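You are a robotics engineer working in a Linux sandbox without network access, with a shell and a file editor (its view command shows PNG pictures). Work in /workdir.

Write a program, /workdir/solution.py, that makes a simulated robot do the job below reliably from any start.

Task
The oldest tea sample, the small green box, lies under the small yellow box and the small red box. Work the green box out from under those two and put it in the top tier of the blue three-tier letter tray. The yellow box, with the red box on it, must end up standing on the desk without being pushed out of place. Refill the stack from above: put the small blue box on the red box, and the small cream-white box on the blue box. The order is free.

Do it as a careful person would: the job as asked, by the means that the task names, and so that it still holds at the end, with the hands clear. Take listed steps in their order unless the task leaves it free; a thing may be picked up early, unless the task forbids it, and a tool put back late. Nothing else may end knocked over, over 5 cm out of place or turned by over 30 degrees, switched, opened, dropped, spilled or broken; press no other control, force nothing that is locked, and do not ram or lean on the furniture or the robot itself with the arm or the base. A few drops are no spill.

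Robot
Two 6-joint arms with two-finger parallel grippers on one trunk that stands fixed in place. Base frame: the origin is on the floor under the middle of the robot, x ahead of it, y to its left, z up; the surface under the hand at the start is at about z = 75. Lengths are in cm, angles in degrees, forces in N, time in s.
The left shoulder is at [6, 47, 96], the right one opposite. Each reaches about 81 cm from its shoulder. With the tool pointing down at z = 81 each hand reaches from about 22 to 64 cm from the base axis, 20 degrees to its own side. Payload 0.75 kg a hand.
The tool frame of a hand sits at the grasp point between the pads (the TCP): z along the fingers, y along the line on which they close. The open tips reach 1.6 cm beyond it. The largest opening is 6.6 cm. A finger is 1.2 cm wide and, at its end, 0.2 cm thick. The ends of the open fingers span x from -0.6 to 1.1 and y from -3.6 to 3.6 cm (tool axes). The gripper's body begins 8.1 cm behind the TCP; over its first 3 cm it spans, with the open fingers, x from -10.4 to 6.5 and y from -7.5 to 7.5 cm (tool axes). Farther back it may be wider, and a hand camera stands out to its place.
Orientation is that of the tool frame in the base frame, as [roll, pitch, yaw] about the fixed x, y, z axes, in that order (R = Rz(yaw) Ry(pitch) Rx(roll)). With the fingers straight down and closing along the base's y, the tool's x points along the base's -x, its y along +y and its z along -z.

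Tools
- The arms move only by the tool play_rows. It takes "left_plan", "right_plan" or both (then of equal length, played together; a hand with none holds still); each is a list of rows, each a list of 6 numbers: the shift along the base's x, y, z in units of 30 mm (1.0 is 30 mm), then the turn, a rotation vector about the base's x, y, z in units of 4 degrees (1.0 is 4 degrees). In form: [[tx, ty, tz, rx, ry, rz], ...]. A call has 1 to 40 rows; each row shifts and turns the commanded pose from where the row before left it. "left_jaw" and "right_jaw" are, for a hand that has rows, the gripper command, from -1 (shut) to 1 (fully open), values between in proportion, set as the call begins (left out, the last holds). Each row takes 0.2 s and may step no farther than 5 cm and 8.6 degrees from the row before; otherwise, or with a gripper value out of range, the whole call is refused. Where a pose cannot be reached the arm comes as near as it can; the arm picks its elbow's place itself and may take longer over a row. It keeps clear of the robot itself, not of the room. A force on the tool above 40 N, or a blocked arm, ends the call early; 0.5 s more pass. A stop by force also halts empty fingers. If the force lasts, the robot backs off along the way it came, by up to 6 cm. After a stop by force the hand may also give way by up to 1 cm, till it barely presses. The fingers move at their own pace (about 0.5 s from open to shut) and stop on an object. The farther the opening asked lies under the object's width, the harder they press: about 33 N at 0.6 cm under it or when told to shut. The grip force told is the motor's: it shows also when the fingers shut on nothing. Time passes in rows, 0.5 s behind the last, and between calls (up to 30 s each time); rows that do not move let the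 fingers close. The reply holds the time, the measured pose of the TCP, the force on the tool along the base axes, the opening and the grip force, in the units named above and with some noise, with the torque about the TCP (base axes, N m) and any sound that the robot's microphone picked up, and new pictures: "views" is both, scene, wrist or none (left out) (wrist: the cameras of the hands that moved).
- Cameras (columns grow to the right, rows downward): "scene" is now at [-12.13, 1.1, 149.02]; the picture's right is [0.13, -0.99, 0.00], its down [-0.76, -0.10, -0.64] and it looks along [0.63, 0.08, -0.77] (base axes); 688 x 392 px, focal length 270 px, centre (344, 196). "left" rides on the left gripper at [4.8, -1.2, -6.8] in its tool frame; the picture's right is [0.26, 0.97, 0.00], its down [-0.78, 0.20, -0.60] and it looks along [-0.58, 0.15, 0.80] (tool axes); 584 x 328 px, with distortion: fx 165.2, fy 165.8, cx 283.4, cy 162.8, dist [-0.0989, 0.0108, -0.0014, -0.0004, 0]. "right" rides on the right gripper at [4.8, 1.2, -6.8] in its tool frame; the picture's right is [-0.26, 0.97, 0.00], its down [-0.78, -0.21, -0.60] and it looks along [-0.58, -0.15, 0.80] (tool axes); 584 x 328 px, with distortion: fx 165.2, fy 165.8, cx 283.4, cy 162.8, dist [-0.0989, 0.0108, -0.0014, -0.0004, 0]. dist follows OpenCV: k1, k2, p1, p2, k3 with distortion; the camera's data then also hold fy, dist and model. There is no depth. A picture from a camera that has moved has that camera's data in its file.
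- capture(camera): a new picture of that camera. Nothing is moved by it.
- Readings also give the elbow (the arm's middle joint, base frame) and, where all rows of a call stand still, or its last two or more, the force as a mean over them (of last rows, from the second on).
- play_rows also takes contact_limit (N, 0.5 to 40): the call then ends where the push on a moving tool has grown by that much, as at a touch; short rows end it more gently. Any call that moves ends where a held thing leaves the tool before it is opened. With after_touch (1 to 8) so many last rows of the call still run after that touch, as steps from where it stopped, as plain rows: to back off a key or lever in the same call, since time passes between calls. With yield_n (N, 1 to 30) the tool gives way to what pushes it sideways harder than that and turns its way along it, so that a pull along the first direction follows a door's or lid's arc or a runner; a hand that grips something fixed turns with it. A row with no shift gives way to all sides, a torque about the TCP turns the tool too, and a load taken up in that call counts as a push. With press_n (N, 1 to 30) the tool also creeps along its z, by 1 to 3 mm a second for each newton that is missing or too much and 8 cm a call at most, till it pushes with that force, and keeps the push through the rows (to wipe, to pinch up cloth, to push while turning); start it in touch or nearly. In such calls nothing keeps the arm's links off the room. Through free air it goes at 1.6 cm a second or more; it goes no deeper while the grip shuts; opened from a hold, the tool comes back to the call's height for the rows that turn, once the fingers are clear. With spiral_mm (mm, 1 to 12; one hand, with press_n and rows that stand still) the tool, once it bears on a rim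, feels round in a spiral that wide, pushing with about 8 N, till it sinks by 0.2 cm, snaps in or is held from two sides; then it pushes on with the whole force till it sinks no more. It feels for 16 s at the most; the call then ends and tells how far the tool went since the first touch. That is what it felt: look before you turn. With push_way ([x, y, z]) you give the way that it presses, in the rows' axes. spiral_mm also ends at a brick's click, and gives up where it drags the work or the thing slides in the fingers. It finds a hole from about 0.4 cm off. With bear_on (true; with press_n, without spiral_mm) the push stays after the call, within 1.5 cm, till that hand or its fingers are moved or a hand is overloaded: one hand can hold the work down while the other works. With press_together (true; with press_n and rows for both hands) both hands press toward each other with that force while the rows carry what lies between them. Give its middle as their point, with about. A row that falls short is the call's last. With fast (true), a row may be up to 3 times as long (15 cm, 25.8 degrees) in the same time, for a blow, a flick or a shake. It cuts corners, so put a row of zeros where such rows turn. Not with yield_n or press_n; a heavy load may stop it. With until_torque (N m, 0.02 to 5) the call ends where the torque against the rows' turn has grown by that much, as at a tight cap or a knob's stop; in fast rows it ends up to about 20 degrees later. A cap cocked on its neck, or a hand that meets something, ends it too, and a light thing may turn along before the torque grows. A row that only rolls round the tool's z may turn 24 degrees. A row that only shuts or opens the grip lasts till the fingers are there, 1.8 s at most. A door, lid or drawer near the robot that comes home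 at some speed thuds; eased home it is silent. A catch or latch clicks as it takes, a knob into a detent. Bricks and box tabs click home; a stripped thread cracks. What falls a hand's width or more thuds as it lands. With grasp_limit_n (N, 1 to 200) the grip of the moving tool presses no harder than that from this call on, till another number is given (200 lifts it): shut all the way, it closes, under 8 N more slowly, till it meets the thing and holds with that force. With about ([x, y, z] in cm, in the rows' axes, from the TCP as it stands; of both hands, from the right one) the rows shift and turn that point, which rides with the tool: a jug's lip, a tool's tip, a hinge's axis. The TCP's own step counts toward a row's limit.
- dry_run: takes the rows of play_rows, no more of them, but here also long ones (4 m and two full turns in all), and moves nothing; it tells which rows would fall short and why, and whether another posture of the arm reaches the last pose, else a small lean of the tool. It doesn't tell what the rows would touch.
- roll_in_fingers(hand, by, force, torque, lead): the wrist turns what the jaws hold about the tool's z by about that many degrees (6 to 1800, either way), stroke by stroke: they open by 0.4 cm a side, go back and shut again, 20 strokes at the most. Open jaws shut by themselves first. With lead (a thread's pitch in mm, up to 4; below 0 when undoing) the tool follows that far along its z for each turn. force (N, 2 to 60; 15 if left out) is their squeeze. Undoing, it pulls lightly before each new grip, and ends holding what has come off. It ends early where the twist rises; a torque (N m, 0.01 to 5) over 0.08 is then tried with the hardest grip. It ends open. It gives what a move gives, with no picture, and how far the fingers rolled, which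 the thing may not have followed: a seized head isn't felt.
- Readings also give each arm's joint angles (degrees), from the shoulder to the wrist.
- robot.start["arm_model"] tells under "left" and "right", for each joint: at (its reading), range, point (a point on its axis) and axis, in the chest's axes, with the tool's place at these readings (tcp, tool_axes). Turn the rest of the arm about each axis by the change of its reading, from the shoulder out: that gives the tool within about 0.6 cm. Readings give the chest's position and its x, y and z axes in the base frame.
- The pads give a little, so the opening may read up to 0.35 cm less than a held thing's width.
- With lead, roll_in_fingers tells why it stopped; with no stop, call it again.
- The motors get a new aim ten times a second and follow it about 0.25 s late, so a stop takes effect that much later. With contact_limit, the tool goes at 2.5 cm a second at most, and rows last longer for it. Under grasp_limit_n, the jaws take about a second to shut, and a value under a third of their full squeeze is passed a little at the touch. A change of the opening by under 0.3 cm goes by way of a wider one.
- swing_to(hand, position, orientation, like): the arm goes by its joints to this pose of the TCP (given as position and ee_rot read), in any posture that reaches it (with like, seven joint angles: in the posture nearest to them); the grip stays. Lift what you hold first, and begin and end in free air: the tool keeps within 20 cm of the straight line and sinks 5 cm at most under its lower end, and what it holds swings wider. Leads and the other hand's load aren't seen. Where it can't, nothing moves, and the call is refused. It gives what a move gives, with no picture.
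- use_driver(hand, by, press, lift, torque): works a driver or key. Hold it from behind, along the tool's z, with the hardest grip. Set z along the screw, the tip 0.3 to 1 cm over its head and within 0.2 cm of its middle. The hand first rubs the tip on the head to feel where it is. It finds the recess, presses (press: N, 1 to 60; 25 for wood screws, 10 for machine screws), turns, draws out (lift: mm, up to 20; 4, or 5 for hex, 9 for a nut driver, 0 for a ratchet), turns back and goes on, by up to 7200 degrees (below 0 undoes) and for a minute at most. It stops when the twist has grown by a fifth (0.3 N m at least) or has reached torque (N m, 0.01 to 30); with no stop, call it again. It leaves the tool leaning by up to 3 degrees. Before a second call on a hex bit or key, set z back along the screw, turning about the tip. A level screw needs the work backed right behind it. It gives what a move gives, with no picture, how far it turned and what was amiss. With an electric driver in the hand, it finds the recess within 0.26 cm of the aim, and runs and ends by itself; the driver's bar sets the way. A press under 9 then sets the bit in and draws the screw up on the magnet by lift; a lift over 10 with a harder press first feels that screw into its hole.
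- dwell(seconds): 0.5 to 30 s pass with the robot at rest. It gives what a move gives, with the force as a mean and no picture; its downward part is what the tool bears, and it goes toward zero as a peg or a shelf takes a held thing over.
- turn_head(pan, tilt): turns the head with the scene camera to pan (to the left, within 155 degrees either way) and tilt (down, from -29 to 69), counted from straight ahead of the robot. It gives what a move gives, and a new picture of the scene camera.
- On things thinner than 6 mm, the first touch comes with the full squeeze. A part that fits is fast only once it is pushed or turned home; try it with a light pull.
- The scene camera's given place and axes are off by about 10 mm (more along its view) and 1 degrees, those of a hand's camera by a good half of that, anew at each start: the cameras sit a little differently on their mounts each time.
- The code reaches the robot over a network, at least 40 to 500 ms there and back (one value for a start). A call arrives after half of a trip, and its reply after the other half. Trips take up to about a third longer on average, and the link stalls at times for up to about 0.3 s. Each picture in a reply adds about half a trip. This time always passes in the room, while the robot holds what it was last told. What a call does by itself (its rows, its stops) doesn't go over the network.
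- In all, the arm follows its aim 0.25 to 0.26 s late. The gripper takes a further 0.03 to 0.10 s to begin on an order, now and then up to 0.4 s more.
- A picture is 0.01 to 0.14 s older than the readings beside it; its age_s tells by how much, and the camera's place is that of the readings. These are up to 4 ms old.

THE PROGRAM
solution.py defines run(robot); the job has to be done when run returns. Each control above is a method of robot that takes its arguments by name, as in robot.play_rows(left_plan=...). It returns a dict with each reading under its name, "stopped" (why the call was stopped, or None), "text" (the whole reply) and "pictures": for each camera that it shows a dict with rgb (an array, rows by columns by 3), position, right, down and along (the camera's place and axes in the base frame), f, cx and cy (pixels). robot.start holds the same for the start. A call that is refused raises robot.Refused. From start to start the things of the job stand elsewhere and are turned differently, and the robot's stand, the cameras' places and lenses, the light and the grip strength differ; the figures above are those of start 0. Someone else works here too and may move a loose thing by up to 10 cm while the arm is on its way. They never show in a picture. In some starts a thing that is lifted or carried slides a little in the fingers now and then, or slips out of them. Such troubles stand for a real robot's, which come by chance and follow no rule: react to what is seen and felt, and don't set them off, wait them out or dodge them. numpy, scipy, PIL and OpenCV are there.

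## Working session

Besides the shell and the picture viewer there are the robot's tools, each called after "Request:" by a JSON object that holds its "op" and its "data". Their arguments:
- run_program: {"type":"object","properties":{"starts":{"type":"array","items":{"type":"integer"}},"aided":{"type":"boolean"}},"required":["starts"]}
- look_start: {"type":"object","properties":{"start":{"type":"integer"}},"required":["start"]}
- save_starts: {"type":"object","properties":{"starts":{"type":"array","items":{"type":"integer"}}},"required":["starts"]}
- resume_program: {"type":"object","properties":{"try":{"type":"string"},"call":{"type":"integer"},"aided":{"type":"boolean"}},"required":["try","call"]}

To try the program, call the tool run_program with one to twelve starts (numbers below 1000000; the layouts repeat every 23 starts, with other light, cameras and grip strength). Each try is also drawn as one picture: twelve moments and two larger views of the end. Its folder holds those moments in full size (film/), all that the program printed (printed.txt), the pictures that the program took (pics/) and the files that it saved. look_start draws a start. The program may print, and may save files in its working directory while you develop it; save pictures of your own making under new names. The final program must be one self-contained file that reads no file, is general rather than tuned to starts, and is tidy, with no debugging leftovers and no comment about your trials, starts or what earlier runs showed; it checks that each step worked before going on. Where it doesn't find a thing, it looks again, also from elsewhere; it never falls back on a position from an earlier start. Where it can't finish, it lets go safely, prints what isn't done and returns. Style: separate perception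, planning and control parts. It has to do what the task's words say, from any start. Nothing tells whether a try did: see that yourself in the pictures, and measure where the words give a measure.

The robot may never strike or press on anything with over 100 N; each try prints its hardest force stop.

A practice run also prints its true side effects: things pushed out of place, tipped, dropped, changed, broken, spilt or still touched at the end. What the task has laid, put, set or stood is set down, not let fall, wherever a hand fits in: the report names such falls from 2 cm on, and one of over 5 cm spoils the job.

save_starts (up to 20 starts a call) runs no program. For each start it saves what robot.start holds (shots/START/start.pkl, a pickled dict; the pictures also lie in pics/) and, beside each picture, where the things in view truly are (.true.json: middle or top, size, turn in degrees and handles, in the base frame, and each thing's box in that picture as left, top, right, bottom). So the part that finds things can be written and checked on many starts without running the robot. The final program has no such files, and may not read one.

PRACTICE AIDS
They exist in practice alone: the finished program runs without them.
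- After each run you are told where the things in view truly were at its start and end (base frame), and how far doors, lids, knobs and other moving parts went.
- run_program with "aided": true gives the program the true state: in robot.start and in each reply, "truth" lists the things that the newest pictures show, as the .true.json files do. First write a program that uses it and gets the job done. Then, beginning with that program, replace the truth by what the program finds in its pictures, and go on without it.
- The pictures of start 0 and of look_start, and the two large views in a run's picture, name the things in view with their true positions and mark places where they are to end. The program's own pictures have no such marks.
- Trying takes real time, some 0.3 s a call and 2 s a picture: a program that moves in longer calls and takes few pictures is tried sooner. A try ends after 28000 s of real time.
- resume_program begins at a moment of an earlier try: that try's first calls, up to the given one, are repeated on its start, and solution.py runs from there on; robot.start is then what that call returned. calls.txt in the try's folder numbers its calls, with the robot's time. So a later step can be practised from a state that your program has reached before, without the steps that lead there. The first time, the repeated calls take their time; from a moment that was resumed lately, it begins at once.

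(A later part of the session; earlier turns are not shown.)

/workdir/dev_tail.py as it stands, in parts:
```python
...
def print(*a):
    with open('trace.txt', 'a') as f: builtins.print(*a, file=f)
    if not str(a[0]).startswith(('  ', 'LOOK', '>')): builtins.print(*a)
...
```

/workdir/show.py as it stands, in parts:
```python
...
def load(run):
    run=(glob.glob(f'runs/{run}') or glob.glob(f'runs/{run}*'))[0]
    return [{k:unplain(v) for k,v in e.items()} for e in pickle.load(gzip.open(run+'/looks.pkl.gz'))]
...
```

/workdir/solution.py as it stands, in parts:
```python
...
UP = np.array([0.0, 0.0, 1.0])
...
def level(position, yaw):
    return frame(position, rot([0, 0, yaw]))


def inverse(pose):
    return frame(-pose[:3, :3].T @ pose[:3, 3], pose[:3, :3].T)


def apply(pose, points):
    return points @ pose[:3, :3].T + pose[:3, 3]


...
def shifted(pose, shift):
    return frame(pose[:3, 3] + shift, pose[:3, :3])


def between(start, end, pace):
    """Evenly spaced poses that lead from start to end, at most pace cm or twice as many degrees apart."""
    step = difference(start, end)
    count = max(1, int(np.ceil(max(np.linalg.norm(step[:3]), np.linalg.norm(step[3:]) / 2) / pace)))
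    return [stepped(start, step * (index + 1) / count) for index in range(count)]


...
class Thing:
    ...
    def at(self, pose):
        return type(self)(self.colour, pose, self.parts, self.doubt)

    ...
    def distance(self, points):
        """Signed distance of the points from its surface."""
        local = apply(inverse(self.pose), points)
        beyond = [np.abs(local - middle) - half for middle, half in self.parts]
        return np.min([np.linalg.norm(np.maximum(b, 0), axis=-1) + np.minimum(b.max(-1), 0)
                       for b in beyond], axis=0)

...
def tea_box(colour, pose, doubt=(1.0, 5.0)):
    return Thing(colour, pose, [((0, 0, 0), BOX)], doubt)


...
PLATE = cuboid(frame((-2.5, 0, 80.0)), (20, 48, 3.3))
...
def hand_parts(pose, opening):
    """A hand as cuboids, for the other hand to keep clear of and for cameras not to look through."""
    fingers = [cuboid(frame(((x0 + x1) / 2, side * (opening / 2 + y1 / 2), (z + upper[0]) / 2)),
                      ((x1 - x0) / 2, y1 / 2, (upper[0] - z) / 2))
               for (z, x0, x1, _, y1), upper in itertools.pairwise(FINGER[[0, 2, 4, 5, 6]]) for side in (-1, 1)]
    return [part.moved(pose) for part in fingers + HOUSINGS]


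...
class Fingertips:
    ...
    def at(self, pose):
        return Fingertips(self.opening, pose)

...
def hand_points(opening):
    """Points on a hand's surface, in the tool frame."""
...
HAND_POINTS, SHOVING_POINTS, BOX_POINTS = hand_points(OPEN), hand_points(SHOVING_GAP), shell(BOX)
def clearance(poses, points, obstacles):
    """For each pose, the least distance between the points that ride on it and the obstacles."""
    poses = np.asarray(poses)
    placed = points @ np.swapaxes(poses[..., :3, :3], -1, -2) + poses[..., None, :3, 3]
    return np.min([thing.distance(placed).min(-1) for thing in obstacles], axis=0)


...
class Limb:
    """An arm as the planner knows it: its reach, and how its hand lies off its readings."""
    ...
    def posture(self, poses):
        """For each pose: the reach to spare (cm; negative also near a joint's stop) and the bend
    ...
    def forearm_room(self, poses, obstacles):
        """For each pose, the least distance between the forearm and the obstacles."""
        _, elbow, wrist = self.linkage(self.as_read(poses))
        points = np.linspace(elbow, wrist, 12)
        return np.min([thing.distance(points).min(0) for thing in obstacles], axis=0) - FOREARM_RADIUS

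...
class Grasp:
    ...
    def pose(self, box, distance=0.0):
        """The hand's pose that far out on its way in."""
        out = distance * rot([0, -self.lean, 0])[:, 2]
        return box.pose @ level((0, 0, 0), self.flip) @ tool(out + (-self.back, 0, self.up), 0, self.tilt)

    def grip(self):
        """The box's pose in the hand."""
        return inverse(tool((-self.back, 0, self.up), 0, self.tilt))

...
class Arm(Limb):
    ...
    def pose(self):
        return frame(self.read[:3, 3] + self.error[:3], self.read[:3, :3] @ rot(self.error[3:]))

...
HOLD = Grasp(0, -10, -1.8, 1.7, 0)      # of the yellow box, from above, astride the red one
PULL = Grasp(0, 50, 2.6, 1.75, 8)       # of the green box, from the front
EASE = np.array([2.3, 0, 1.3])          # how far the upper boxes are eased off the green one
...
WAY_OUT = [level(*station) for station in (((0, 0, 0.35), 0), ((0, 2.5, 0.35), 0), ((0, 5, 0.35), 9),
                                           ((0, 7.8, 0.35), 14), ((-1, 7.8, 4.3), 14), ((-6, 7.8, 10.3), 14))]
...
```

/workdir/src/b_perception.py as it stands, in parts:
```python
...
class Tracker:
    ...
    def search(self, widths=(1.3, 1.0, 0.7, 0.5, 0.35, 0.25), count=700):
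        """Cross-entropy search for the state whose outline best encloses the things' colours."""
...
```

```bash
cd /workdir && python3 - <<'E'
import pickle,glob,re
for f in sorted(glob.glob('runs/01[23]_*/calls.pkl')):
    C=pickle.load(open(f,'rb'))
    out=[]
    for i,(n,kw,r) in enumerate(C):
        for s in ('left','right'):
            if kw.get(s+'_jaw')==-1.0:
                out.append('%s w%.2f f%.1f'%(s[0],r[s+'_width'],r[s+'_gripper_force']))
        m=re.search(r'heard: (.*)',r['text'])
        if m: out.append('#%d heard %s'%(i,m.group(1)))
        if 'out of reach' in r['text']: out.append('#%d reach'%i)
        if r.get('stopped'): out.append('#%d stop %s'%(i,r['stopped'][:50]))
    print(f.split('/')[1],' | '.join(out))
C=pickle.load(open('runs/013_start24/calls.pkl','rb'))
print(C[0][2]['arm_model']['left'])
print([k for k in C[123][2]])
print([k for k in C[126][2]])
E
grep -n "TROUBLE\|force" runs/013_start29/trace.txt | cut -c1-250; grep -B12 "TROUBLE work" runs/013_start29/trace.txt | cut -c1-230
```

```text
012_start2 l w5.65 f23.7 | r w5.74 f25.4 | r w5.63 f23.6 | r w5.74 f25.2
012_start20 l w5.63 f29.1 | r w5.70 f28.8 | r w5.58 f28.5 | r w5.50 f26.8
012_start4 l w5.79 f22.7 | r w5.76 f22.8 | r w5.76 f23.0 | r w5.76 f22.6
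013_start24 l w5.63 f30.4 | #34 reach | #35 reach | #36 reach | r w5.57 f31.5 | r w5.54 f31.2 | l w5.28 f29.1 | #123 heard crack | #126 reach
013_start28 l w5.71 f24.2 | r w5.75 f26.0 | l w5.68 f25.0 | r w5.67 f24.8
013_start29 l w5.74 f28.8 | r w5.60 f27.4 | #50 stop stopped in row 6 (right hand): the force on the to | r w5.67 f28.1 | r w5.74 f28.9 | #125 reach | #137 reach
013_start30 l w5.57 f27.9 | r w5.63 f28.6 | r w5.42 f26.1 | l w5.74 f30.3
013_start31 l w5.75 f27.6 | r w5.56 f24.5 | r w5.75 f27.9 | l w5.50 f25.2
013_start32 l w5.56 f27.8 | r w5.62 f27.1 | r w5.50 f26.0 | l w5.49 f27.0
013_start33 l w5.75 f26.9 | r w5.62 f24.5 | r w5.67 f25.0 | l w5.56 f25.0
013_start34 l w5.54 f30.1 | r w5.66 f29.8 | r w5.66 f29.7 | r w5.54 f28.5
{'at': [59.75, 10.79, 0.0, 68.73, 0.01, 101.08, 59.59], 'range': [[-175.0, 175.0], [-104.0, 70.0], [0.0, 0.0], [2.0, 178.0], [-175.0, 175.0], [-105.0, 126.0], [-175.0, 175.0]], 'point': [[6.0, 47.0, -4.8], [6.0, 47.0, 0.0], [6.0, 47.0, 0.0], [11.78, 37.1, 28.36], [21.68, 20.11, 31.99], [26.64, 11.62, 33.81], [26.58, 11.71, 23.34]], 'axis': [[0.0, 0.0, -1.0], [0.8638, 0.5038, 0.0], [0.0, 0.0, 0.0], [0.8638, 0.5038, 0.0], [-0.4954, 0.8494, -0.1819], [0.8638, 0.5038, -0.0002], [0.0054, -0.0089, 0.9999]], 'slides': [False, False, False, False, False, False, False], 'tcp': [26.54, 11.79, 13.84], 'tool_axes': [[-1.0, 0.002, 0.0046], [0.0021, 1.0, 0.0088], [-0.0046, 0.0089, -1.0]]}
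['stopped', 'text', 'time_s', 'left_position', 'left_ee_rot', 'left_wrist_force', 'left_mean force', 'left_ft_torque', 'left_width', 'left_gripper_force', 'left_joint angles', 'left_elbow', 'right_position', 'right_ee_rot', 'right_wrist_force', 'right_mean force', 'right_ft_torque', 'right_width', 'right_gripper_force', 'right_joint angles', 'right_elbow', "left joints allow a turn about the tool's z of", 'chest position', 'chest axes', 'head pan, tilt', 'heard']
['stopped', 'text', 'time_s', 'left_position', 'left_ee_rot', 'left_wrist_force', 'left_ft_torque', 'left_width', 'left_gripper_force', 'left_joint angles', 'left_elbow', 'left hand out of reach, approached as far as the arm can', 'right_position', 'right_ee_rot', 'right_wrist_force', 'right_ft_torque', 'right_width', 'right_gripper_force', 'right_joint angles', 'right_elbow', "left joints allow a turn about the tool's z of", 'chest position', 'chest axes', 'head pan, tilt']
58:  #50 t119 r n7 to (28.65 13.66 83.55 az13.3 t50.3) miss [ 0.52 -0.26 -4.3 ] [-1.4  0.4  0.2] F[ 1.  8. -0.] w5.56  stopped in row 6 (right hand): the force on the tool passed its limit at 40
169:TROUBLE work the right arm did not get through: None
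   held white [-0.01 -0.01  0.01  0.15  0.06  0.12]
LOOK 24 #127 [0. 0. 0. 0. 0. 0.]  cpu 0.7
> lower right 
  #128 t311 r n3 to (31.11 6.05 93.83 az179.6 t-22.5) miss [-0.05 -0.22 -0.19] [-0.2 -0.  -0.1] F[10. 27.  1.] w5.74  
  #129 t313 r n2 to (31.05 6.12 92.56 az179.6 t-22.5) miss [-0.01 -0.22 -0.17] [-0.5  0.1 -0.3] F[-0. -3.  4.] w5.74  
  #130 t315 r n1 to (31.05 6.12 92.56 az179.6 t-22.5) miss [-0.02  0.05 -0.1 ] [0.1 0.1 0. ] F[ -5. -15.  -2.] w5.74  
  #131 t317 r n4 to (31.05 6.12 91.16 az179.6 t-22.5) miss [0.13 0.17 0.73] [ 0.5 -0.8  0.7] F[ 4. 16. 15.] w5.74  
  #133 jaw r 6.6 -> w6.61 moved [ 0.02  0.13 -0.09  0.63 -0.09  0.11] F[ 6. 19.  0.]
  #134 t324 r n4 to (31.05 6.12 95.06 az179.6 t-22.5) miss [0.03 0.29 0.59] [ 0.6 -0.2 -0.3] F[ 0. -2. -7.] w6.61  
  #135 t326 r n3 to (37.05 6.08 96.06 az179.6 t-22.5) miss [-0.12  0.26 -0.38] [-0.2  0.4 -0. ] F[-10. -24.  -4.] w6.61  
LOOK 25 #136 [ 0.89 -0.36 -0.66  1.64 -0.09 -0.28] tray[s0.98 n31 65.6 3.0 180] yellow[s1.00 n31 30.2 5.9 -1] white[s0.82 n41 33.2 6.2 179] cpu 0.7
  #137 t330 r n36 to (30.00 -33.00 107.00 az-0.0 t0.0) miss [  7.88  39.06 -10.6 ] [-34.3  -2.2 175.8] F[-4. -7.  1.] w6.61  
TROUBLE work the right arm did not get through: None
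```

```bash
cd /workdir && sed -n 8,75p runs/013_start29/trace.txt | cut -c1-200; python3 - <<'E'
import pickle
C=pickle.load(open('/workdir/runs/013_start29/calls.pkl','rb'))
import numpy as np
np.set_printoptions(precision=2,suppress=True,linewidth=200)
for i in (49,50,51,125,137):
    n,kw,r=C[i]
    print(i,r['right_joint angles'],r['right_position'],r['right_wrist_force'],r['stopped'], [v for k,v in r.items() if 'reach' in k])
print(np.array(C[50][1]['right_plan']))
C=pickle.load(open('/workdir/runs/013_start24/calls.pkl','rb'))
for i in (34,35,36):
    n,kw,r=C[i]
    print(i,list(kw),r['right_joint angles'],r['left_joint angles'],r['stopped'], [v for k,v in r.items() if 'reach' in k])
E
```

```text
  #4 t19 r n11 to (34.00 -9.00 101.00 az-0.0 t-5.0) miss [ 0.4  -0.35 -0.68] [-0.3 -0.5  0. ] F[-10. -14.  -6.] w6.61  
LOOK 1 #5 [-0.31  0.44  0.41  2.77  2.12 -1.74] green[s0.95 n92 31.9 6.4 -180] blue[s1.00 n39 36.7 -8.8 14] white[s1.00 n38 25.8 -13.6 37] tray[s1.00 n62 65.3 2.9 0] cpu 0.9
> extract
  #6 t26 r n12 to (23.08 6.31 94.74 az0.4 t50.0) miss [-0.26  0.02 -0.61] [-1.  -0.   0.7] F[  1. -20.  -0.] w6.61  
  #7 t30 l n11 to (33.74 6.38 96.45 az0.4 t-10.0) miss [ 0.21  0.44 -0.34] [ 0.5 -0.1  0.1] F[-13.  18.  -5.] w6.61  
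> take left yellow Grasp(flip=0, tilt=-10, back=-1.8, up=1.7, lean=0) 
> line_up left yellow Grasp(flip=0, tilt=-10, back=-1.8, up=1.7, lean=0) 
  #8 t32 l n1 to (33.74 6.38 96.45 az0.4 t-10.0) miss [-0.07  0.05 -0.12] [ 0.3 -0.2  0.1] F[-14.  19.  -5.] w6.61  
LOOK 2 #9 [0.26 0.51 0.19 0.4  0.65 1.3 ] green[s1.00 n36 32.1 6.2 0] blue[s1.00 n36 36.7 -8.8 14] white[s0.93 n26 25.9 -13.7 36] tray[s0.97 n67 65.2 2.8 0] cpu 0.8
  #10 t36 l n2 to (33.95 6.24 93.25 az0.4 t-10.0) miss [-0.03  0.19  0.01] [-0.1  0.2  0.1] F[ 3. -3.  6.] w6.61  
LOOK 3 #11 [-0.04 -0.    0.01 -0.07 -0.23 -0.02] green[s1.00 n36 32.2 6.2 0] blue[s1.00 n31 36.8 -8.8 14] white[s0.73 n19 25.9 -13.7 36] tray[s0.98 n53 65.2 2.8 0] cpu 0.9
  #12 t41 l n2 to (33.97 6.24 90.95 az0.1 t-10.0) miss [-0.06 -0.09  0.15] [-0.2  0.   0.1] F[ 3. -3.  6.] w6.61  
  #13 t42 l n1 to (33.97 6.24 90.95 az0.1 t-10.0) miss [-0.05 -0.05  0.06] [-0.1  0.  -0.2] F[ 1. -1.  5.] w6.61  
LOOK 4 #14 [-0.    0.03 -0.05 -0.29  0.22  0.03] green[s1.00 n36 32.2 6.3 -0] blue[s1.00 n29 36.8 -8.9 13] white[s0.67 n16 25.9 -13.8 36] tray[s0.98 n52 65.1 2.8 1] cpu 0.8
  #15 t47 l n4 to (33.93 6.26 89.05 az-0.1 t-10.2) miss [-0.03  0.02  0.27] [-0.3 -0.1 -0.1] F[ 2. -3.  6.] w6.61  
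  #16 t49 l n4 to (33.95 6.26 87.18 az-0.1 t-10.1) miss [ 0.04 -0.15  0.08] [-0.1 -0.3  0. ] F[ 3. -3.  6.] w6.61  
  #17 t52 l n4 to (33.97 6.27 85.32 az-0.1 t-10.1) miss [-0.03 -0.05  0.35] [-0.2 -0.4  0.3] F[ 2. -3.  6.] w6.61  
  #18 t54 l n4 to (34.00 6.28 83.45 az-0.2 t-10.0) miss [-0.05 -0.04  0.14] [ 0.1  0.1 -0.2] F[-1.  1.  5.] w6.61  
  #19 jaw l 0.0 -> w5.74 moved [ 0.04  0.04 -0.13 -0.2   0.01 -0.07] F[ 3. -5.  7.]
  #20 t58 l n3 to (33.99 6.28 84.76 az-0.5 t-10.1) miss [ 0.22 -0.18  0.02] [-0.2 -0.3 -0.2] F[ -1.   1. -10.] w5.74  
  #21 t60 l n1 to (33.99 6.28 84.76 az-0.5 t-10.1) miss [-0.11  0.11 -0.26] [ 0.3  0.4 -0.1] F[ 11. -14.  -6.] w5.74  
  #22 t62 l n1 to (33.99 6.28 84.76 az-0.5 t-10.1) miss [-0.09  0.1  -0.13] [ 0.3  0.3 -0.2] F[-3.  3. -8.] w5.74  
  #23 t64 l n4 to (36.29 6.26 84.76 az-0.5 t-10.1) miss [-0.04 -0.19 -0.22] [-0.  -0.1  0.5] F[-14.  16.   0.] w5.74  
  #24 t66 l n1 to (36.29 6.26 84.76 az-0.5 t-10.1) miss [-0.06  0.11 -0.17] [0.5 0.3 0. ] F[  9. -12.  -7.] w5.74  
  #25 t68 l n1 to (36.29 6.26 84.76 az-0.5 t-10.1) miss [-0.13  0.19 -0.38] [0.5 0.3 0. ] F[ 17. -21.  -4.] w5.74  
  #27 t72 r n4 to (28.20 6.29 88.90 az-0.2 t50.0) miss [-0.02  0.15  0.2 ] [ 0.3  0.1 -0.2] F[-1. -2.  4.] w6.61  
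> take right green Grasp(flip=0, tilt=50, back=2.6, up=1.75, lean=8) 
> line_up right green Grasp(flip=0, tilt=50, back=2.6, up=1.75, lean=8) 
  #28 t74 r n1 to (28.41 6.29 87.46 az-0.2 t50.0) miss [-0.2   0.06  0.06] [ 0.3 -0.   0.3] F[-0.  3.  5.] w6.61  
LOOK 5 #29 [ 0.25 -0.47 -0.92 -1.75  0.98 -3.74] green[s1.00 n17 32.1 6.3 -0] blue[s0.98 n44 36.8 -8.8 13] white[s0.96 n26 26.0 -13.8 36] tray[s0.89 n35 65.2 3.1 -180] cpu 0.6
  #30 t78 r n2 to (28.76 6.30 84.30 az-0.3 t50.0) miss [-0.05 -0.12  0.13] [-0.1  0.3  0.1] F[-0.  3.  4.] w6.61  
LOOK 6 #31 [ 0.03 -0.04  0.03  0.3  -0.27 -0.22] green[s1.00 n24 32.0 6.3 -0] blue[s0.92 n42 36.8 -8.8 14] white[s0.87 n20 26.0 -13.9 37] tray[s0.97 n25 65.2 3.1 -180] cpu 0.8
  #32 t82 r n2 to (29.01 6.34 82.02 az-0.2 t50.0) miss [ 0.05  0.37 -0.04] [ 0.5 -0.1  0.2] F[ -5. -16.   6.] w6.61  
  #33 t84 r n1 to (29.01 6.34 82.02 az-0.2 t50.0) miss [0.05 0.23 0.1 ] [0.4 0.2 0.3] F[ 2. 21. -9.] w6.61  
  #34 t86 r n1 to (29.01 6.34 82.02 az-0.2 t50.0) miss [ 0.02 -0.12  0.22] [-0.2 -0.1 -0.2] F[ 1. 15. -8.] w6.61  
LOOK 7 #35 [-0.02 -0.05 -0.02  0.11 -0.14 -0.03] green[s0.92 n31 32.0 6.3 -1] blue[s0.89 n26 36.8 -8.8 14] white[s0.87 n20 26.0 -13.8 37] tray[s0.96 n24 65.3 3.1 -180] cpu 0.6
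  #36 t90 r n1 to (28.99 6.34 82.02 az-0.6 t50.0) miss [ 0.05 -0.28 -0.05] [ 0.1 -0.3 -0.3] F[-3. -9.  5.] w6.61  
  #37 t92 r n1 to (28.99 6.34 82.02 az-0.6 t50.0) miss [0.06 0.13 0.13] [ 0.2  0.1 -0. ] F[ -3. -19.   4.] w6.58  
  #38 t93 r n1 to (28.99 6.34 82.02 az-0.6 t50.0) miss [ 0.06  0.   -0.01] [-0.2  0.1  0. ] F[0. 3. 3.] w6.61  
LOOK 8 #39 [0.   0.01 0.   0.07 0.04 0.05] green[s0.82 n30 32.0 6.3 -0] blue[s0.95 n26 36.8 -8.8 14] white[s0.91 n20 26.0 -13.8 37] tray[s0.90 n25 65.2 3.1 -180] cpu 0.7
  #40 t98 r n3 to (29.25 6.33 80.49 az-0.5 t49.9) miss [-0.07 -0.15 -0.13] [-0.4  0.  -0.1] F[ -3. -17.   5.] w6.61  
  #41 t100 r n3 to (29.44 6.33 79.00 az-0.4 t50.0) miss [0.01 0.12 0.12] [ 0.3 -0.  -0.2] F[ -3. -15.   6.] w6.61  
  #42 jaw r 0.0 -> w5.60 moved [ 0.04  0.07  0.03  0.49 -0.07 -0.06] F[ -2. -12.   5.]
  #43 t104 r n1 to (29.49 6.52 79.50 az-0.7 t50.1) miss [ 0.06  0.11 -0.06] [-0.2 -0.   0.4] F[ 1. 11. -8.] w5.60  
  #44 t106 r n4 to (29.52 9.02 79.53 az-0.7 t50.1) miss [ 0.17 -0.24 -0.23] [ 0.  -0.3 -0.3] F[ -2. -22.   5.] w5.60  
  #45 t108 r n1 to (29.52 9.02 79.53 az-0.7 t50.1) miss [ 0.04 -0.13 -0.21] [-0.2  0.2 -0.1] F[ -2. -18.   4.] w5.60  
  #46 t111 r n7 to (29.57 11.12 79.56 az8.3 t50.2) miss [-0.37  0.04 -0.09] [-0.   0.4 -0.1] F[ 3. 25. -9.] w5.60  
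  #47 t113 r n1 to (29.57 11.12 79.56 az8.3 t50.2) miss [-0.22  0.03 -0.09] [-0.3  0.4  0.2] F[ 1. 17. -9.] w5.60  
  #48 t115 r n4 to (29.65 13.70 79.60 az13.3 t50.3) miss [-0.14 -0.14 -0.49] [-0.3 -0.   0. ] F[ -7. -24.   6.] w5.60  
  #49 t117 r n1 to (29.65 13.70 79.60 az13.3 t50.3) miss [-0.15  0.06 -0.36] [ 0.2  0.6 -0.1] F[ -1.  11. -11.] w5.60  
  #50 t119 r n7 to (28.65 13.66 83.55 az13.3 t50.3) miss [ 0.52 -0.26 -4.3 ] [-1.4  0.4  0.2] F[ 1.  8. -0.] w5.56  stopped in row 6 (right hand): the force on the tool passed its limit at 40
  #51 t124 r n17 to (23.65 13.64 89.55 az13.3 t50.3) miss [0.19 0.52 0.07] [ 0.  -0.3  0. ] F[ 1.  1. -8.] w5.56  
  #52 t126 r n1 to (23.65 13.64 89.55 az13.3 t50.3) miss [ 0.01 -0.33 -0.19] [-0.3  0.3 -0. ] F[ 1. 28. -4.] w5.56  
  #53 t129 l n5 to (33.99 6.27 81.96 az-0.5 t-10.1) miss [ 0.08  0.17 -0.13] [ 0.5  0.3 -0.1] F[ 15. -18.  -5.] w5.74  
> lower left 
  #54 t131 l n4 to (33.99 6.27 79.96 az-0.5 t-10.1) miss [-0.18  0.1  -0.31] [ 0.1 -0.1  0.2] F[ 3. -4.  4.] w5.74  
  #55 t133 l n1 to (33.99 6.27 79.96 az-0.5 t-10.1) miss [-0.04 -0.16  0.17] [-0.1  0.   0.1] F[-13.  17.   2.] w5.74  
  #56 t136 l n4 to (33.99 6.27 78.56 az-0.5 t-10.1) miss [ 0.02 -0.04  0.47] [-0.1  0.   0. ] F[ 4. -5. 12.] w5.74  
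  #58 jaw l 6.6 -> w6.61 moved [ 0.07 -0.09  0.05 -0.2  -0.09  0.03] F[-1.  1. -2.]
  #59 t142 l n4 to (34.31 5.86 82.83 az-0.6 t-9.6) miss [ 0.08 -0.09 -0.03] [ 0.1 -0.  -0.1] F[ 0.  1. -9.] w6.61  
  #60 t144 l n4 to (34.39 5.77 86.30 az-0.7 t-9.6) miss [-0.15  0.2  -0.35] [0. 0. 0.] F[-0.  1. -9.] w6.61  
  #61 t146 l n4 to (34.24 5.97 89.45 az-0.7 t-9.6) miss [-0.03  0.05 -0.26] [ 0.4  0.5 -0.1] F[-1.  0. -9.] w6.61  
LOOK 9 #62 [-0.09  0.22  0.03 -0.13 -0.06  0.14] blue[s1.00 n29 36.8 -8.8 14] white[s1.00 n22 25.9 -13.7 36] tray[s1.00 n39 65.2 3.1 -179] yellow[s1.00 n36 32.4 6.1 0] cpu 0.6
  #63 t152 l n12 to (32.00 31.00 107.00 az-0.0 t0.0) miss [ 0.44 -0.07  0.57] [-0.5 -0.  -0.1] F[11. -8.  5.] w6.61  
> put right 
  set-down cost 1.7503048063211546 18701
  #64 t159 r n18 to (48.22 -13.91 107.75 az30.9 t50.1) miss [0.02 0.59 0.52] [0.8 1.3 0.1] F[0. 0. 5.] w5.56  
   held green [-0.32 -0.04  0.21 -0.11  0.16 -0.55]
49 [81.7, 64.4, 0.0, 48.5, -59.2, 58.0, 95.0] [29.54, 13.88, 79.73] [-1.3, 8.5, -10.9] None []
50 [82.1, 64.0, 0.0, 49.3, -58.8, 58.8, 93.8] [29.21, 13.52, 79.74] [0.6, 8.1, -0.5] stopped in row 6 (right hand): the force on the tool passed its limit at 40 N (the readings are from after the stop); the commanded pose is now the measured one []
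51 [87.6, 54.5, 0.0, 48.1, -55.3, 68.5, 88.6] [23.88, 14.28, 90.1] [0.9, -0.9, -7.2] None []
125 [63.1, 62.4, 0.0, 13.5, -15.1, 94.7, -122.9] [38.43, 5.53, 92.83] [2.1, 4.5, -3.9] None ['row 1 (row 1: the arm is stretched; short by 1.2 cm and 1.0 degrees)']
137 [66.3, 59.5, 0.0, 14.0, -23.0, 95.8, -119.3] [37.6, 5.64, 96.49] [-4.1, -7.1, 0.7] None ['row 1 (row 1: the arm is stretched; short by 1.6 cm and 0.0 degrees)']
[[-0.02 -0.13 -0.34 -0.3   0.04 -0.  ]
 [-0.04 -0.01  0.2  -0.01 -0.02  0.  ]
 [-0.04 -0.01  0.2  -0.01 -0.02  0.  ]
 [-0.04 -0.01  0.2  -0.01 -0.02  0.  ]
 [-0.04 -0.01  0.2  -0.01 -0.02  0.  ]
 [-0.04 -0.01  0.2  -0.01 -0.02  0.  ]
 [-0.04 -0.01  0.2  -0.01 -0.02  0.  ]
 [-0.04 -0.01  0.2  -0.01 -0.02  0.  ]
 [ 0.    0.    0.    0.    0.    0.  ]
 [ 0.    0.    0.    0.    0.    0.  ]]
34 ['right_plan'] [83.1, 52.1, 0.0, 67.8, -59.7, 64.7, 109.3] [52.2, 43.9, 0.0, 64.7, 2.3, 78.4, 52.0] None ["row 3 (row 3: the arm would meet the robot's body; short by 0.8 cm and 0.0 degrees)"]
35 ['right_plan'] [83.1, 52.1, 0.0, 67.7, -59.7, 64.7, 109.3] [52.2, 43.9, 0.0, 64.7, 2.3, 78.4, 52.0] None ["row 1 (row 1: the arm would meet the robot's body; short by 0.8 cm and 0.0 degrees)"]
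36 ['right_plan'] [83.1, 52.1, 0.0, 67.7, -59.7, 64.7, 109.3] [52.2, 43.9, 0.0, 64.7, 2.3, 78.4, 52.0] None ["row 1 (row 1: the arm would meet the robot's body; short by 0.5 cm and 1.0 degrees)"]
```

```bash
cd /workdir && sed -n 30,62p runs/013_start24/trace.txt | cut -c1-200; python3 - <<'E'
from solution import *
g=tea_box('green',level((32,5.8,77.25),0)); y=g.at(level((32,5.8,81.75),0))
H=shifted(HOLD.pose(y),EASE)
pair=[y.at(shifted(y.pose,EASE)),y.at(shifted(y.pose,EASE+4.5*UP))]
hold=hand_parts(H,5.8)
L=Limb('right')
P=[PULL.pose(g)]+[g.pose@s@inverse(PULL.grip()) for s in WAY_OUT]
pts=hand_points(5.8)
for a,b in zip(P,P[1:]):
    for p in between(a,b,1.0):
        box=apply(p@PULL.grip(),BOX_POINTS)
        print(p[:3,3],'hand-holder %.1f hand-pair %.1f box-holder %.1f box-pair %.1f plate %.1f fore %.1f'%(clearance([p],pts,hold)[0],clearance([p],pts,pair)[0],min(t.distance(box).min() for t in hold),min(t.distance(box).min() for t in pair),clearance([p],pts,[PLATE])[0],L.forearm_room([p],hold+[PLATE])[0]),L.posture([p]))
E
```

```text
  #23 t52 l n3 to (34.17 5.61 84.76 az0.2 t-9.6) miss [ 0.   -0.07 -0.28] [ 0.1  0.2 -0.1] F[ 3. -5. -9.] w5.63  
  #24 t54 l n1 to (34.17 5.61 84.76 az0.2 t-9.6) miss [-0.15  0.18 -0.47] [ 0.5  0.4 -0.1] F[ 13. -18.  -5.] w5.63  
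  #25 t55 l n2 to (34.17 5.61 84.76 az0.2 t-9.6) miss [ 0.    0.   -0.13] [ 0.3  0.2 -0.1] F[ 1. -2. -9.] w5.63  
  #26 t57 l n4 to (36.47 5.62 84.76 az0.2 t-9.6) miss [-0.17 -0.01 -0.19] [ 0.1  0.2 -0. ] F[-13.  17.   0.] w5.63  
  #27 t59 l n1 to (36.47 5.62 84.76 az0.2 t-9.6) miss [ 0.06 -0.05  0.06] [-0.  0. -0.] F[-1.  1. -7.] w5.63  
  #29 t62 r n4 to (28.27 5.80 88.90 az0.2 t50.0) miss [-0.31  0.08  0.39] [ 0.7 -0.1 -0.2] F[-1.  0.  5.] w6.60  
> take right green Grasp(flip=0, tilt=50, back=2.6, up=1.75, lean=8) 
> line_up right green Grasp(flip=0, tilt=50, back=2.6, up=1.75, lean=8) 
  #30 t63 r n1 to (28.47 5.80 87.46 az0.2 t50.0) miss [-0.11  0.04  0.18] [-0.1  0.2  0. ] F[-3. -5.  5.] w6.60  
LOOK 5 #31 [ 0.76 -0.02 -0.79 -1.42 -0.99 -5.86] green[s1.00 n14 31.9 6.4 -1] blue[s0.98 n46 40.7 -6.1 -39] white[s0.85 n17 24.6 -10.4 16] tray[s0.92 n31 64.9 2.7 180] cpu 0.7
  #32 t66 r n2 to (28.57 6.44 84.30 az-0.9 t50.0) miss [ 0.29 -0.01  0.17] [ 0.4 -0.3 -0.1] F[-0. 11.  4.] w6.60  
LOOK 6 #33 [ 0.23 -0.51  0.11  0.21 -0.23  0.5 ] green[s0.77 n20 31.9 5.8 -0] blue[s1.00 n30 40.9 -6.5 -38] white[s0.95 n20 24.0 -8.8 20] tray[s0.90 n15 65.1 2.7 -180] cpu 0.8
  #34 t69 r n2 to (28.87 5.85 82.02 az-0.3 t50.0) miss [ 0.16 -0.15  0.68] [-0.2 -0.2 -0.3] F[ -2. -21.   4.] w6.60  
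  #35 t70 r n1 to (28.87 5.85 82.02 az-0.3 t50.0) miss [ 0.16 -0.13  0.68] [-0.1 -0.2 -0.3] F[ -4. -20.   6.] w6.60  
  #36 t71 r n1 to (28.87 5.85 82.02 az-0.3 t50.0) miss [ 0.16 -0.11  0.69] [-0.1 -0.2 -0.4] F[ -2. -19.   5.] w6.60  
LOOK 7 #37 [ 0.    0.01  0.    0.01 -0.09 -0.15] green[s0.81 n29 31.9 5.8 -1] blue[s1.00 n21 41.0 -6.6 -38] white[s1.00 n21 24.0 -8.7 21] tray[s0.93 n25 64.8 2.8 -179] cpu 0.7
  #38 t74 r n4 to (29.19 5.81 80.85 az-0.6 t50.1) miss [-0.16  0.13  0.12] [0.5 0.3 0.3] F[-2. -9.  5.] w6.60  
  #39 t76 r n4 to (29.34 5.85 79.00 az-0.6 t50.0) miss [ 0.02 -0.    0.19] [ 0.3  0.2 -0.3] F[ -4. -21.   6.] w6.60  
  #40 jaw r 0.0 -> w5.57 moved [0.06 0.09 0.   0.   0.   0.  ] F[ -3. -22.   6.]
  #41 t79 r n1 to (29.42 5.94 79.54 az-0.8 t49.8) miss [ 0.    0.   -0.31] [ 0.1 -0.1  0.1] F[  3.  24. -13.] w5.57  
  #42 t80 r n1 to (29.42 5.94 79.54 az-0.8 t49.8) miss [-0.06 -0.06 -0.31] [-0.5  0.2  0.2] F[ 0. -0. -9.] w5.57  
  #43 t82 r n4 to (29.45 8.44 79.55 az-0.8 t49.8) miss [ 0.34 -0.34 -0.26] [-0.4 -0.3 -0.1] F[ -3. -26.   7.] w5.57  
  #44 t84 r n1 to (29.45 8.44 79.55 az-0.8 t49.8) miss [-0.06  0.   -0.2 ] [-0.3  0.1 -0.1] F[ -2. -25.   5.] w5.57  
  #45 t86 r n7 to (29.51 10.54 79.56 az8.2 t49.9) miss [-0.38 -0.13 -0.2 ] [-0.5  0.5 -0.5] F[ 0. 11. -9.] w5.57  
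  #46 t88 r n1 to (29.51 10.54 79.56 az8.2 t49.9) miss [ 0.06 -0.   -0.22] [-0.3  0.1  0.6] F[  3.  28. -10.] w5.57  
  #47 t90 r n4 to (29.60 13.13 79.57 az13.2 t49.9) miss [ 0.02 -0.21 -0.29] [-0.2 -0.  -0.2] F[ -5. -27.   7.] w5.57  
  #48 t91 r n1 to (29.60 13.13 79.57 az13.2 t49.9) miss [0.03 0.14 0.15] [ 0.1 -0.1  0.2] F[-1. -3. -7.] w5.57  
  #49 t93 r n6 to (28.60 13.12 83.52 az13.2 t49.9) miss [0.28 0.15 0.05] [ 0.4  0.2 -0. ] F[ 3. 18. -9.] w5.57  
  #50 t94 r n1 to (28.60 13.12 83.52 az13.2 t49.9) miss [-0.03 -0.11 -0.27] [-0.4 -0.1 -0.1] F[ 4. 30. -8.] w5.57  
  #51 t98 r n12 to (23.60 13.17 89.52 az13.2 t49.9) miss [ 0.02  0.07 -0.21] [-0.6 -0.2 -0.2] F[ 0. -4. -8.] w5.57  
  #52 t100 l n6 to (34.17 5.60 81.96 az0.2 t-9.6) miss [ 0.1   0.11 -0.07] [ 0.3  0.1 -0.2] F[ 13. -18.  -6.] w5.63  
> lower left 
  #53 t102 l n2 to (34.22 5.66 80.93 az0.1 t-9.7) miss [-0.06  0.09  0.13] [0.1 0.2 0. ] F[ 2. -2.  5.] w5.63  
[29.4   5.8  79.35] hand-holder 3.1 hand-pair 1.0 box-holder 3.3 box-pair 1.0 plate 1.6 fore 5.9 (array([6.05]), array([63.82]))
[29.4   6.63 79.35] hand-holder 3.1 hand-pair 0.9 box-holder 3.3 box-pair 1.0 plate 1.6 fore 5.9 (array([5.23]), array([64.88]))
[29.4   7.47 79.35] hand-holder 3.1 hand-pair 0.9 box-holder 3.3 box-pair 1.0 plate 1.6 fore 5.9 (array([4.41]), array([66.03]))
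[29.4   8.3  79.35] hand-holder 3.1 hand-pair 0.9 box-holder 3.3 box-pair 1.0 plate 1.6 fore 5.9 (array([3.58]), array([67.27]))
[29.41  8.72 79.35] hand-holder 3.0 hand-pair 0.8 box-holder 3.3 box-pair 1.0 plate 1.6 fore 5.9 (array([3.64]), array([65.84]))
[29.41  9.14 79.35] hand-holder 3.0 hand-pair 0.7 box-holder 3.3 box-pair 1.0 plate 1.5 fore 5.9 (array([3.7]), array([64.4]))
[29.42  9.56 79.35] hand-holder 2.9 hand-pair 0.6 box-holder 3.3 box-pair 1.0 plate 1.5 fore 5.9 (array([3.76]), array([62.95]))
[29.43  9.97 79.35] hand-holder 2.8 hand-pair 0.4 box-holder 3.3 box-pair 1.0 plate 1.5 fore 5.9 (array([3.81]), array([61.48]))
[29.43 10.39 79.35] hand-holder 2.8 hand-pair 0.3 box-holder 3.2 box-pair 1.0 plate 1.5 fore 5.9 (array([3.85]), array([60.01]))
[29.45 11.25 79.35] hand-holder 2.8 hand-pair 0.2 box-holder 3.2 box-pair 1.0 plate 1.5 fore 5.9 (array([3.42]), array([59.33]))
[29.46 12.11 79.35] hand-holder 3.2 hand-pair 0.1 box-holder 3.3 box-pair 1.1 plate 1.5 fore 5.9 (array([2.99]), array([58.67]))
[29.48 12.97 79.35] hand-holder 3.6 hand-pair 0.2 box-holder 3.8 box-pair 1.6 plate 1.5 fore 5.9 (array([2.55]), array([58.04]))
[29.28 12.97 80.14] hand-holder 3.6 hand-pair 0.3 box-holder 3.1 box-pair 1.4 plate 1.3 fore 6.7 (array([2.63]), array([58.51]))
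[29.08 12.97 80.93] hand-holder 3.7 hand-pair 0.4 box-holder 2.5 box-pair 1.4 plate 1.1 fore 7.5 (array([2.7]), array([59.]))
[28.88 12.97 81.72] hand-holder 4.0 hand-pair 0.5 box-holder 2.0 box-pair 1.5 plate 0.9 fore 8.3 (array([2.75]), array([59.52]))
[28.68 12.97 82.51] hand-holder 4.1 hand-pair 0.7 box-holder 1.7 box-pair 1.6 plate 0.7 fore 9.1 (array([2.79]), array([60.06]))
[28.48 12.97 83.3 ] hand-holder 4.0 hand-pair 0.9 box-holder 1.5 box-pair 1.7 plate 0.7 fore 9.9 (array([2.82]), array([60.62]))
[27.85 12.97 84.05] hand-holder 4.4 hand-pair 1.4 box-holder 1.2 box-pair 1.7 plate 1.2 fore 10.6 (array([2.9]), array([61.42]))
[27.23 12.97 84.8 ] hand-holder 4.8 hand-pair 1.8 box-holder 1.1 box-pair 1.9 plate 2.0 fore 11.4 (array([2.95]), array([62.26]))
[26.6  12.97 85.55] hand-holder 5.2 hand-pair 2.3 box-holder 1.2 box-pair 2.1 plate 2.6 fore 12.1 (array([2.99]), array([63.12]))
[25.98 12.97 86.3 ] hand-holder 5.5 hand-pair 2.8 box-holder 0.8 box-pair 2.2 plate 3.4 fore 12.9 (array([3.02]), array([64.02]))
[25.35 12.97 87.05] hand-holder 5.9 hand-pair 3.3 box-holder 1.2 box-pair 2.4 plate 4.1 fore 13.6 (array([3.02]), array([64.95]))
[24.73 12.97 87.8 ] hand-holder 6.5 hand-pair 3.9 box-holder 1.9 box-pair 2.5 plate 4.9 fore 14.4 (array([3.01]), array([65.9]))
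[24.1  12.97 88.55] hand-holder 7.1 hand-pair 4.5 box-holder 2.4 box-pair 2.6 plate 5.5 fore 15.1 (array([2.98]), array([66.89]))
[23.48 12.97 89.3 ] hand-holder 7.5 hand-pair 5.1 box-holder 3.1 box-pair 2.8 plate 6.1 fore 15.9 (array([2.94]), array([67.91]))
```

```bash
cd /workdir && for d in runs/012_* runs/013_*; do echo "== $d"; grep "held\|transfer\|shove\|TROUBLE\|take " $d/trace.txt | cut -c1-120 | sed 's/Grasp//' | tr -s ' ' | paste -sd'|' | cut -c1-1300; done
```

```text
== runs/012_start2
> take left yellow (flip=0, tilt=-10, back=-1.8, up=1.7, lean=0) |> take right green (flip=0, tilt=50, back=2.6, up=1.75, lean=8) | held green [-0.02 -0.01 0.3 -0.2 3.8 0.24]| held green [ 0.01 -0.01 -0.02 -0.06 -0.08 -0.26]| held green [ 0.01 0.04 0.01 -0.47 0.05 -0.14]|> transfer blue |> take right blue (flip=0, tilt=20, back=-1, up=0.7, lean=10.0) | held blue [-0.03 -0.04 0.07 -0.54 -0.73 0.44]| held blue [-0.06 -0.01 0.04 0.4 -0.06 -0. ]|> transfer white |> take right white (flip=0, tilt=30, back=0.5, up=0.7, lean=15.0) | held white [ 0.24 -0.16 -0.63 -3.61 -10.52 0.75]| held white [-0.09 0.11 0.64 2.07 10.78 -0.29]
== runs/012_start20
> shove white |> take left yellow (flip=0, tilt=-10, back=-1.8, up=1.7, lean=0) |> take right green (flip=0, tilt=50, back=2.6, up=1.75, lean=8) | held green [-0.13 -0.02 0.11 -0.68 1.14 -0.56]| held green [ 0.06 -0.05 -0.09 0.1 0.08 -0.04]| held green [-0.06 0.06 0.1 -0.72 0.03 -0.82]|> transfer blue |> take right blue (flip=0, tilt=30, back=0.5, up=1.4, lean=15.0) | held blue [-0.14 -0.06 0.21 -0.22 -0.21 -0.94]| held blue [-0.01 -0.01 0.02 0.08 0.15 0. ]|> transfer white |> take right white (flip=0, tilt=40, back=0.5, up=0.7, lean=20.0) | held white [-0.27 -0.09 0.31 -1.52 -0.41 -0.29]| held white [-0.01 -0.08 -0.39 0.09 -3.88 0.57]
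== runs/012_start4
> take left yellow (flip=0, tilt=-10, back=-1.8, up=1.7, lean=0) |> take right green (flip=0, tilt=50, back=2.6, up=1.75, lean=8) | held green [ 0. 0.01 0.05 -0.59 2.77 -0.48]| held green [ 0. 0.02 -0.01 -0.73 -0.06 -0.61]| held green [ 0. 0.02 0. -0.41 0.16 -0.29]|> transfer blue |> take right blue (flip=180, tilt=30, back=0.5, up=0.7, lean=15.0) | held blue [-0.02 -0.04 0.08 0.32 0.5 -0.38]| held blue [-0.02 0. -0.01 -0.32 -0.3 0.07]|> transfer white |> take right white (flip=0, tilt=40, back=0.5, up=0.7, lean=20.0) |TROUBLE line_up the white box is not where it was|> transfer white |> take right white (flip=0, tilt=40, back=0.5, up=0.7, lean=20.0) |TROUBLE line_up the white box is not where it was|> transfer white |> take right white (flip=0, tilt=30, back=0.5, up=0.7, lean=15.0) |TROUBLE line_up the white box is not where it was|> transfer white |> take right white (flip=0, tilt=30, back=0.5, up=0.7, lean=15.0) | held white [ 0.04 -0.04 0.41 0.13 0.82 0.31]| held white [ 0.17 -0. 0.34 0.07 1.49 -0.09]
== runs/013_start24
> take left yellow (flip=0, tilt=-10, back=-1.8, up=1.7, lean=0) |> take right green (flip=0, tilt=50, back=2.6, up=1.75, lean=8) | held green [ 0.01 -0.04 0.48 -0.35 2.53 -0.52]| held green [-0. -0.02 0.07 0.11 -0.59 -0.06]| held green [ 0.01 0. -0.02 0. 0.12 -0.17]|> transfer blue |> take right blue (flip=180, tilt=20, back=0.5, up=0.7, lean=10.0) | held blue [-0.14 -0.06 0.18 0.52 0.35 -0.95]| held blue [ 0.03 -0. 0.05 0.24 0.09 -0.4 ]|> transfer white |> take left white (flip=180, tilt=20, back=0.5, up=0.7, lean=10.0) |TROUBLE take the grip on the white box failed|TROUBLE survey the left arm did not get through: None| return lambda: self.transfer(colour, on_box(base))| File "solution.py", line 1319, in transfer
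== runs/013_start28
> take left yellow (flip=0, tilt=-10, back=-1.8, up=1.7, lean=0) |> take right green (flip=0, tilt=50, back=2.6, up=1.75, lean=8) | held green [-0.03 -0.03 -0.36 -0.29 0.11 0.21]| held green [ 0.03 -0.04 -0.04 -0.19 0.03 -0.25]| held green [ 0. 0. 0. -0.05 0.03 0.01]|> transfer blue |> shove blue |> transfer blue |> take left blue (flip=180, tilt=50, back=2.2, up=0.7, lean=25.0) | held blue [-0.15 0.02 0.19 0.95 2.37 0.18]| held blue [ 0.06 0.01 0.06 0.36 1.62 -0.44]|> transfer white |> take right white (flip=0, tilt=30, back=0.5, up=0.7, lean=15.0) | held white [ 0.29 -0.15 -0.51 -2.55 -12.22 0.17]| held white [-0.12 0.08 0.9 1.68 11.6 -0.17]
== runs/013_start29
> take left yellow (flip=0, tilt=-10, back=-1.8, up=1.7, lean=0) |> take right green (flip=0, tilt=50, back=2.6, up=1.75, lean=8) | held green [-0.32 -0.04 0.21 -0.11 0.16 -0.55]| held green [-0.06 0.01 -0.15 -0.57 -2.34 -0.2 ]| held green [ 0.01 0.02 0.01 -0.33 0. -0.37]|> transfer blue |> take right blue (flip=0, tilt=20, back=0.5, up=0.7, lean=10.0) | held blue [-0.12 -0.04 0.05 -0.16 0.08 -0.48]| held blue [-0.02 -0.01 -0.01 -0.26 0.65 0.5 ]|> transfer white |> take right white (flip=0, tilt=-20, back=-1, up=0.7, lean=-10.0) | held white [-0.04 -0.09 0.04 -0.09 -2.71 -0.07]| held white [-0.01 -0.01 0.01 0.15 0.06 0.12]|TROUBLE work the right arm did not get through: None
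== runs/013_start30
> take left yellow (flip=0, tilt=-10, back=-1.8, up=1.7, lean=0) |> take right green (flip=0, tilt=50, back=2.6, up=1.75, lean=8) | held green [-0.05 -0.1 0.08 0.05 1.12 -0.19]| held green [ 0.19 0.02 0.22 -0.29 4.56 -0.33]| held green [ 0.02 -0.03 -0.02 -0.09 0.23 -0. ]|> transfer blue |> take right blue (flip=0, tilt=40, back=0.5, up=0.7, lean=20.0) | held blue [-0.15 -0.05 0.31 -0.29 3.67 -1.35]| held blue [-0.19 0.03 -0.19 -1.09 -3.79 -0.01]|> transfer white |> take left white (flip=180, tilt=10, back=2.2, up=0.7, lean=5.0) | held white [-0.17 0.05 0.12 0.22 -0.68 0.33]| held white [-0. 0.01 0. 0.01 0.03 -0.08]
== runs/013_start31
> take left yellow (flip=0, tilt=-10, back=-1.8, up=1.7, lean=0) |> take right green (flip=0, tilt=50, back=2.6, up=1.75, lean=8) | held green [-0.08 -0.11 0.26 -0.24 2.91 0.08]| held green [ 0.04 -0.04 -0.04 -0.14 0.1 -0.22]| held green [ 0.01 -0.01 -0.02 -0.06 0.05 0.04]|> transfer blue |> take right blue (flip=0, tilt=10, back=0.5, up=0.7, lean=5.0) | held blue [-0.15 -0.04 0.04 -0.16 0.31 -0.2 ]| held blue [-0. -0. -0.01 -0.25 0.09 0.09]|> transfer white |> take left white (flip=180, tilt=20, back=1.5, up=0.7, lean=10.0) | held white [-0.24 0.12 0.24 0.53 -0.94 -0.53]| held white [0.03 0.01 0.04 0.05 0.52 0.37]
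== runs/013_start32
> take left yellow (flip=0, tilt=-10, back=-1.8, up=1.7, lean=0) |> take right green (flip=0, tilt=50, back=2.6, up=1.75, lean=8) | held green [-0.29 -0.08 0.06 -0.27 -2.57 0.02]| held green [-0.02 -0.02 0.09 0.2 -1.5 -0.06]| held green [ 0.25 -0.08 -0.36 -0.16 5.18 -0.03]|> transfer blue |> take right blue (flip=0, tilt=10, back=0.5, up=0.7, lean=5.0) | held blue [-0.12 -0.08 0.66 -0.33 0.29 -1.02]| held blue [-0.01 -0.02 0.51 -0.05 1.84 0.39]|> transfer white |> shove white |TROUBLE shove the white box is not where it was|> transfer white |> take left white (flip=180, tilt=40, back=2.2, up=1.4, lean=20.0) | held white [ 0.09 0.09 0.24 1.42 -4.5 -0.24]| held white [ 0.11 0.01 0.23 -0.76 8.78 0.5 ]
== runs/013_start33
> take left yellow (flip=0, tilt=-10, back=-1.8, up=1.7, lean=0) |> take right green (flip=0, tilt=50, back=2.6, up=1.75, lean=8) | held green [-0.17 -0.04 0.38 -0.08 1.35 0.2 ]| held green [ 0.02 -0.02 0.03 0.06 -0.7 -0.07]| held green [ 0.03 0.02 -0.06 0.05 0.66 -0.12]|> transfer blue |> take right blue (flip=0, tilt=30, back=0.5, up=0.7, lean=15.0) | held blue [-0.05 -0.03 0.15 -0.19 -0.06 -0.46]| held blue [-0.02 -0. 0. 0.05 0.17 -0.24]|> transfer white |> shove white |> transfer white |> take left white (flip=180, tilt=10, back=-1, up=0.7, lean=5.0) | held white [-0.15 0.06 0.16 2.12 -1.59 -0.56]| held white [ 0.01 0.01 -0. 0.67 0.19 -0.04]
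== runs/013_start34
> take left yellow (flip=0, tilt=-10, back=-1.8, up=1.7, lean=0) |> take right green (flip=0, tilt=50, back=2.6, up=1.75, lean=8) | held green [-0.08 -0.02 0.38 0.38 3.25 -0.44]| held green [ 0.01 -0.01 0.02 0.1 -0.35 -0.01]| held green [ 0. -0.01 0.02 0.11 -0.06 -0.04]|> transfer blue |> take right blue (flip=0, tilt=40, back=0.5, up=0.7, lean=20.0) | held blue [ 0.23 0.07 0.29 0.05 7.3 -0.93]| held blue [-0.04 -0. 0.11 -0.62 -1.27 -0.2 ]|> transfer white |> take right white (flip=0, tilt=50, back=0.5, up=0.7, lean=25.0) | held white [ 0.09 -0.01 0.26 -0.27 5.74 -0.09]| held white [ 0.01 -0.03 -0. 0.19 -0.04 0.19]
```

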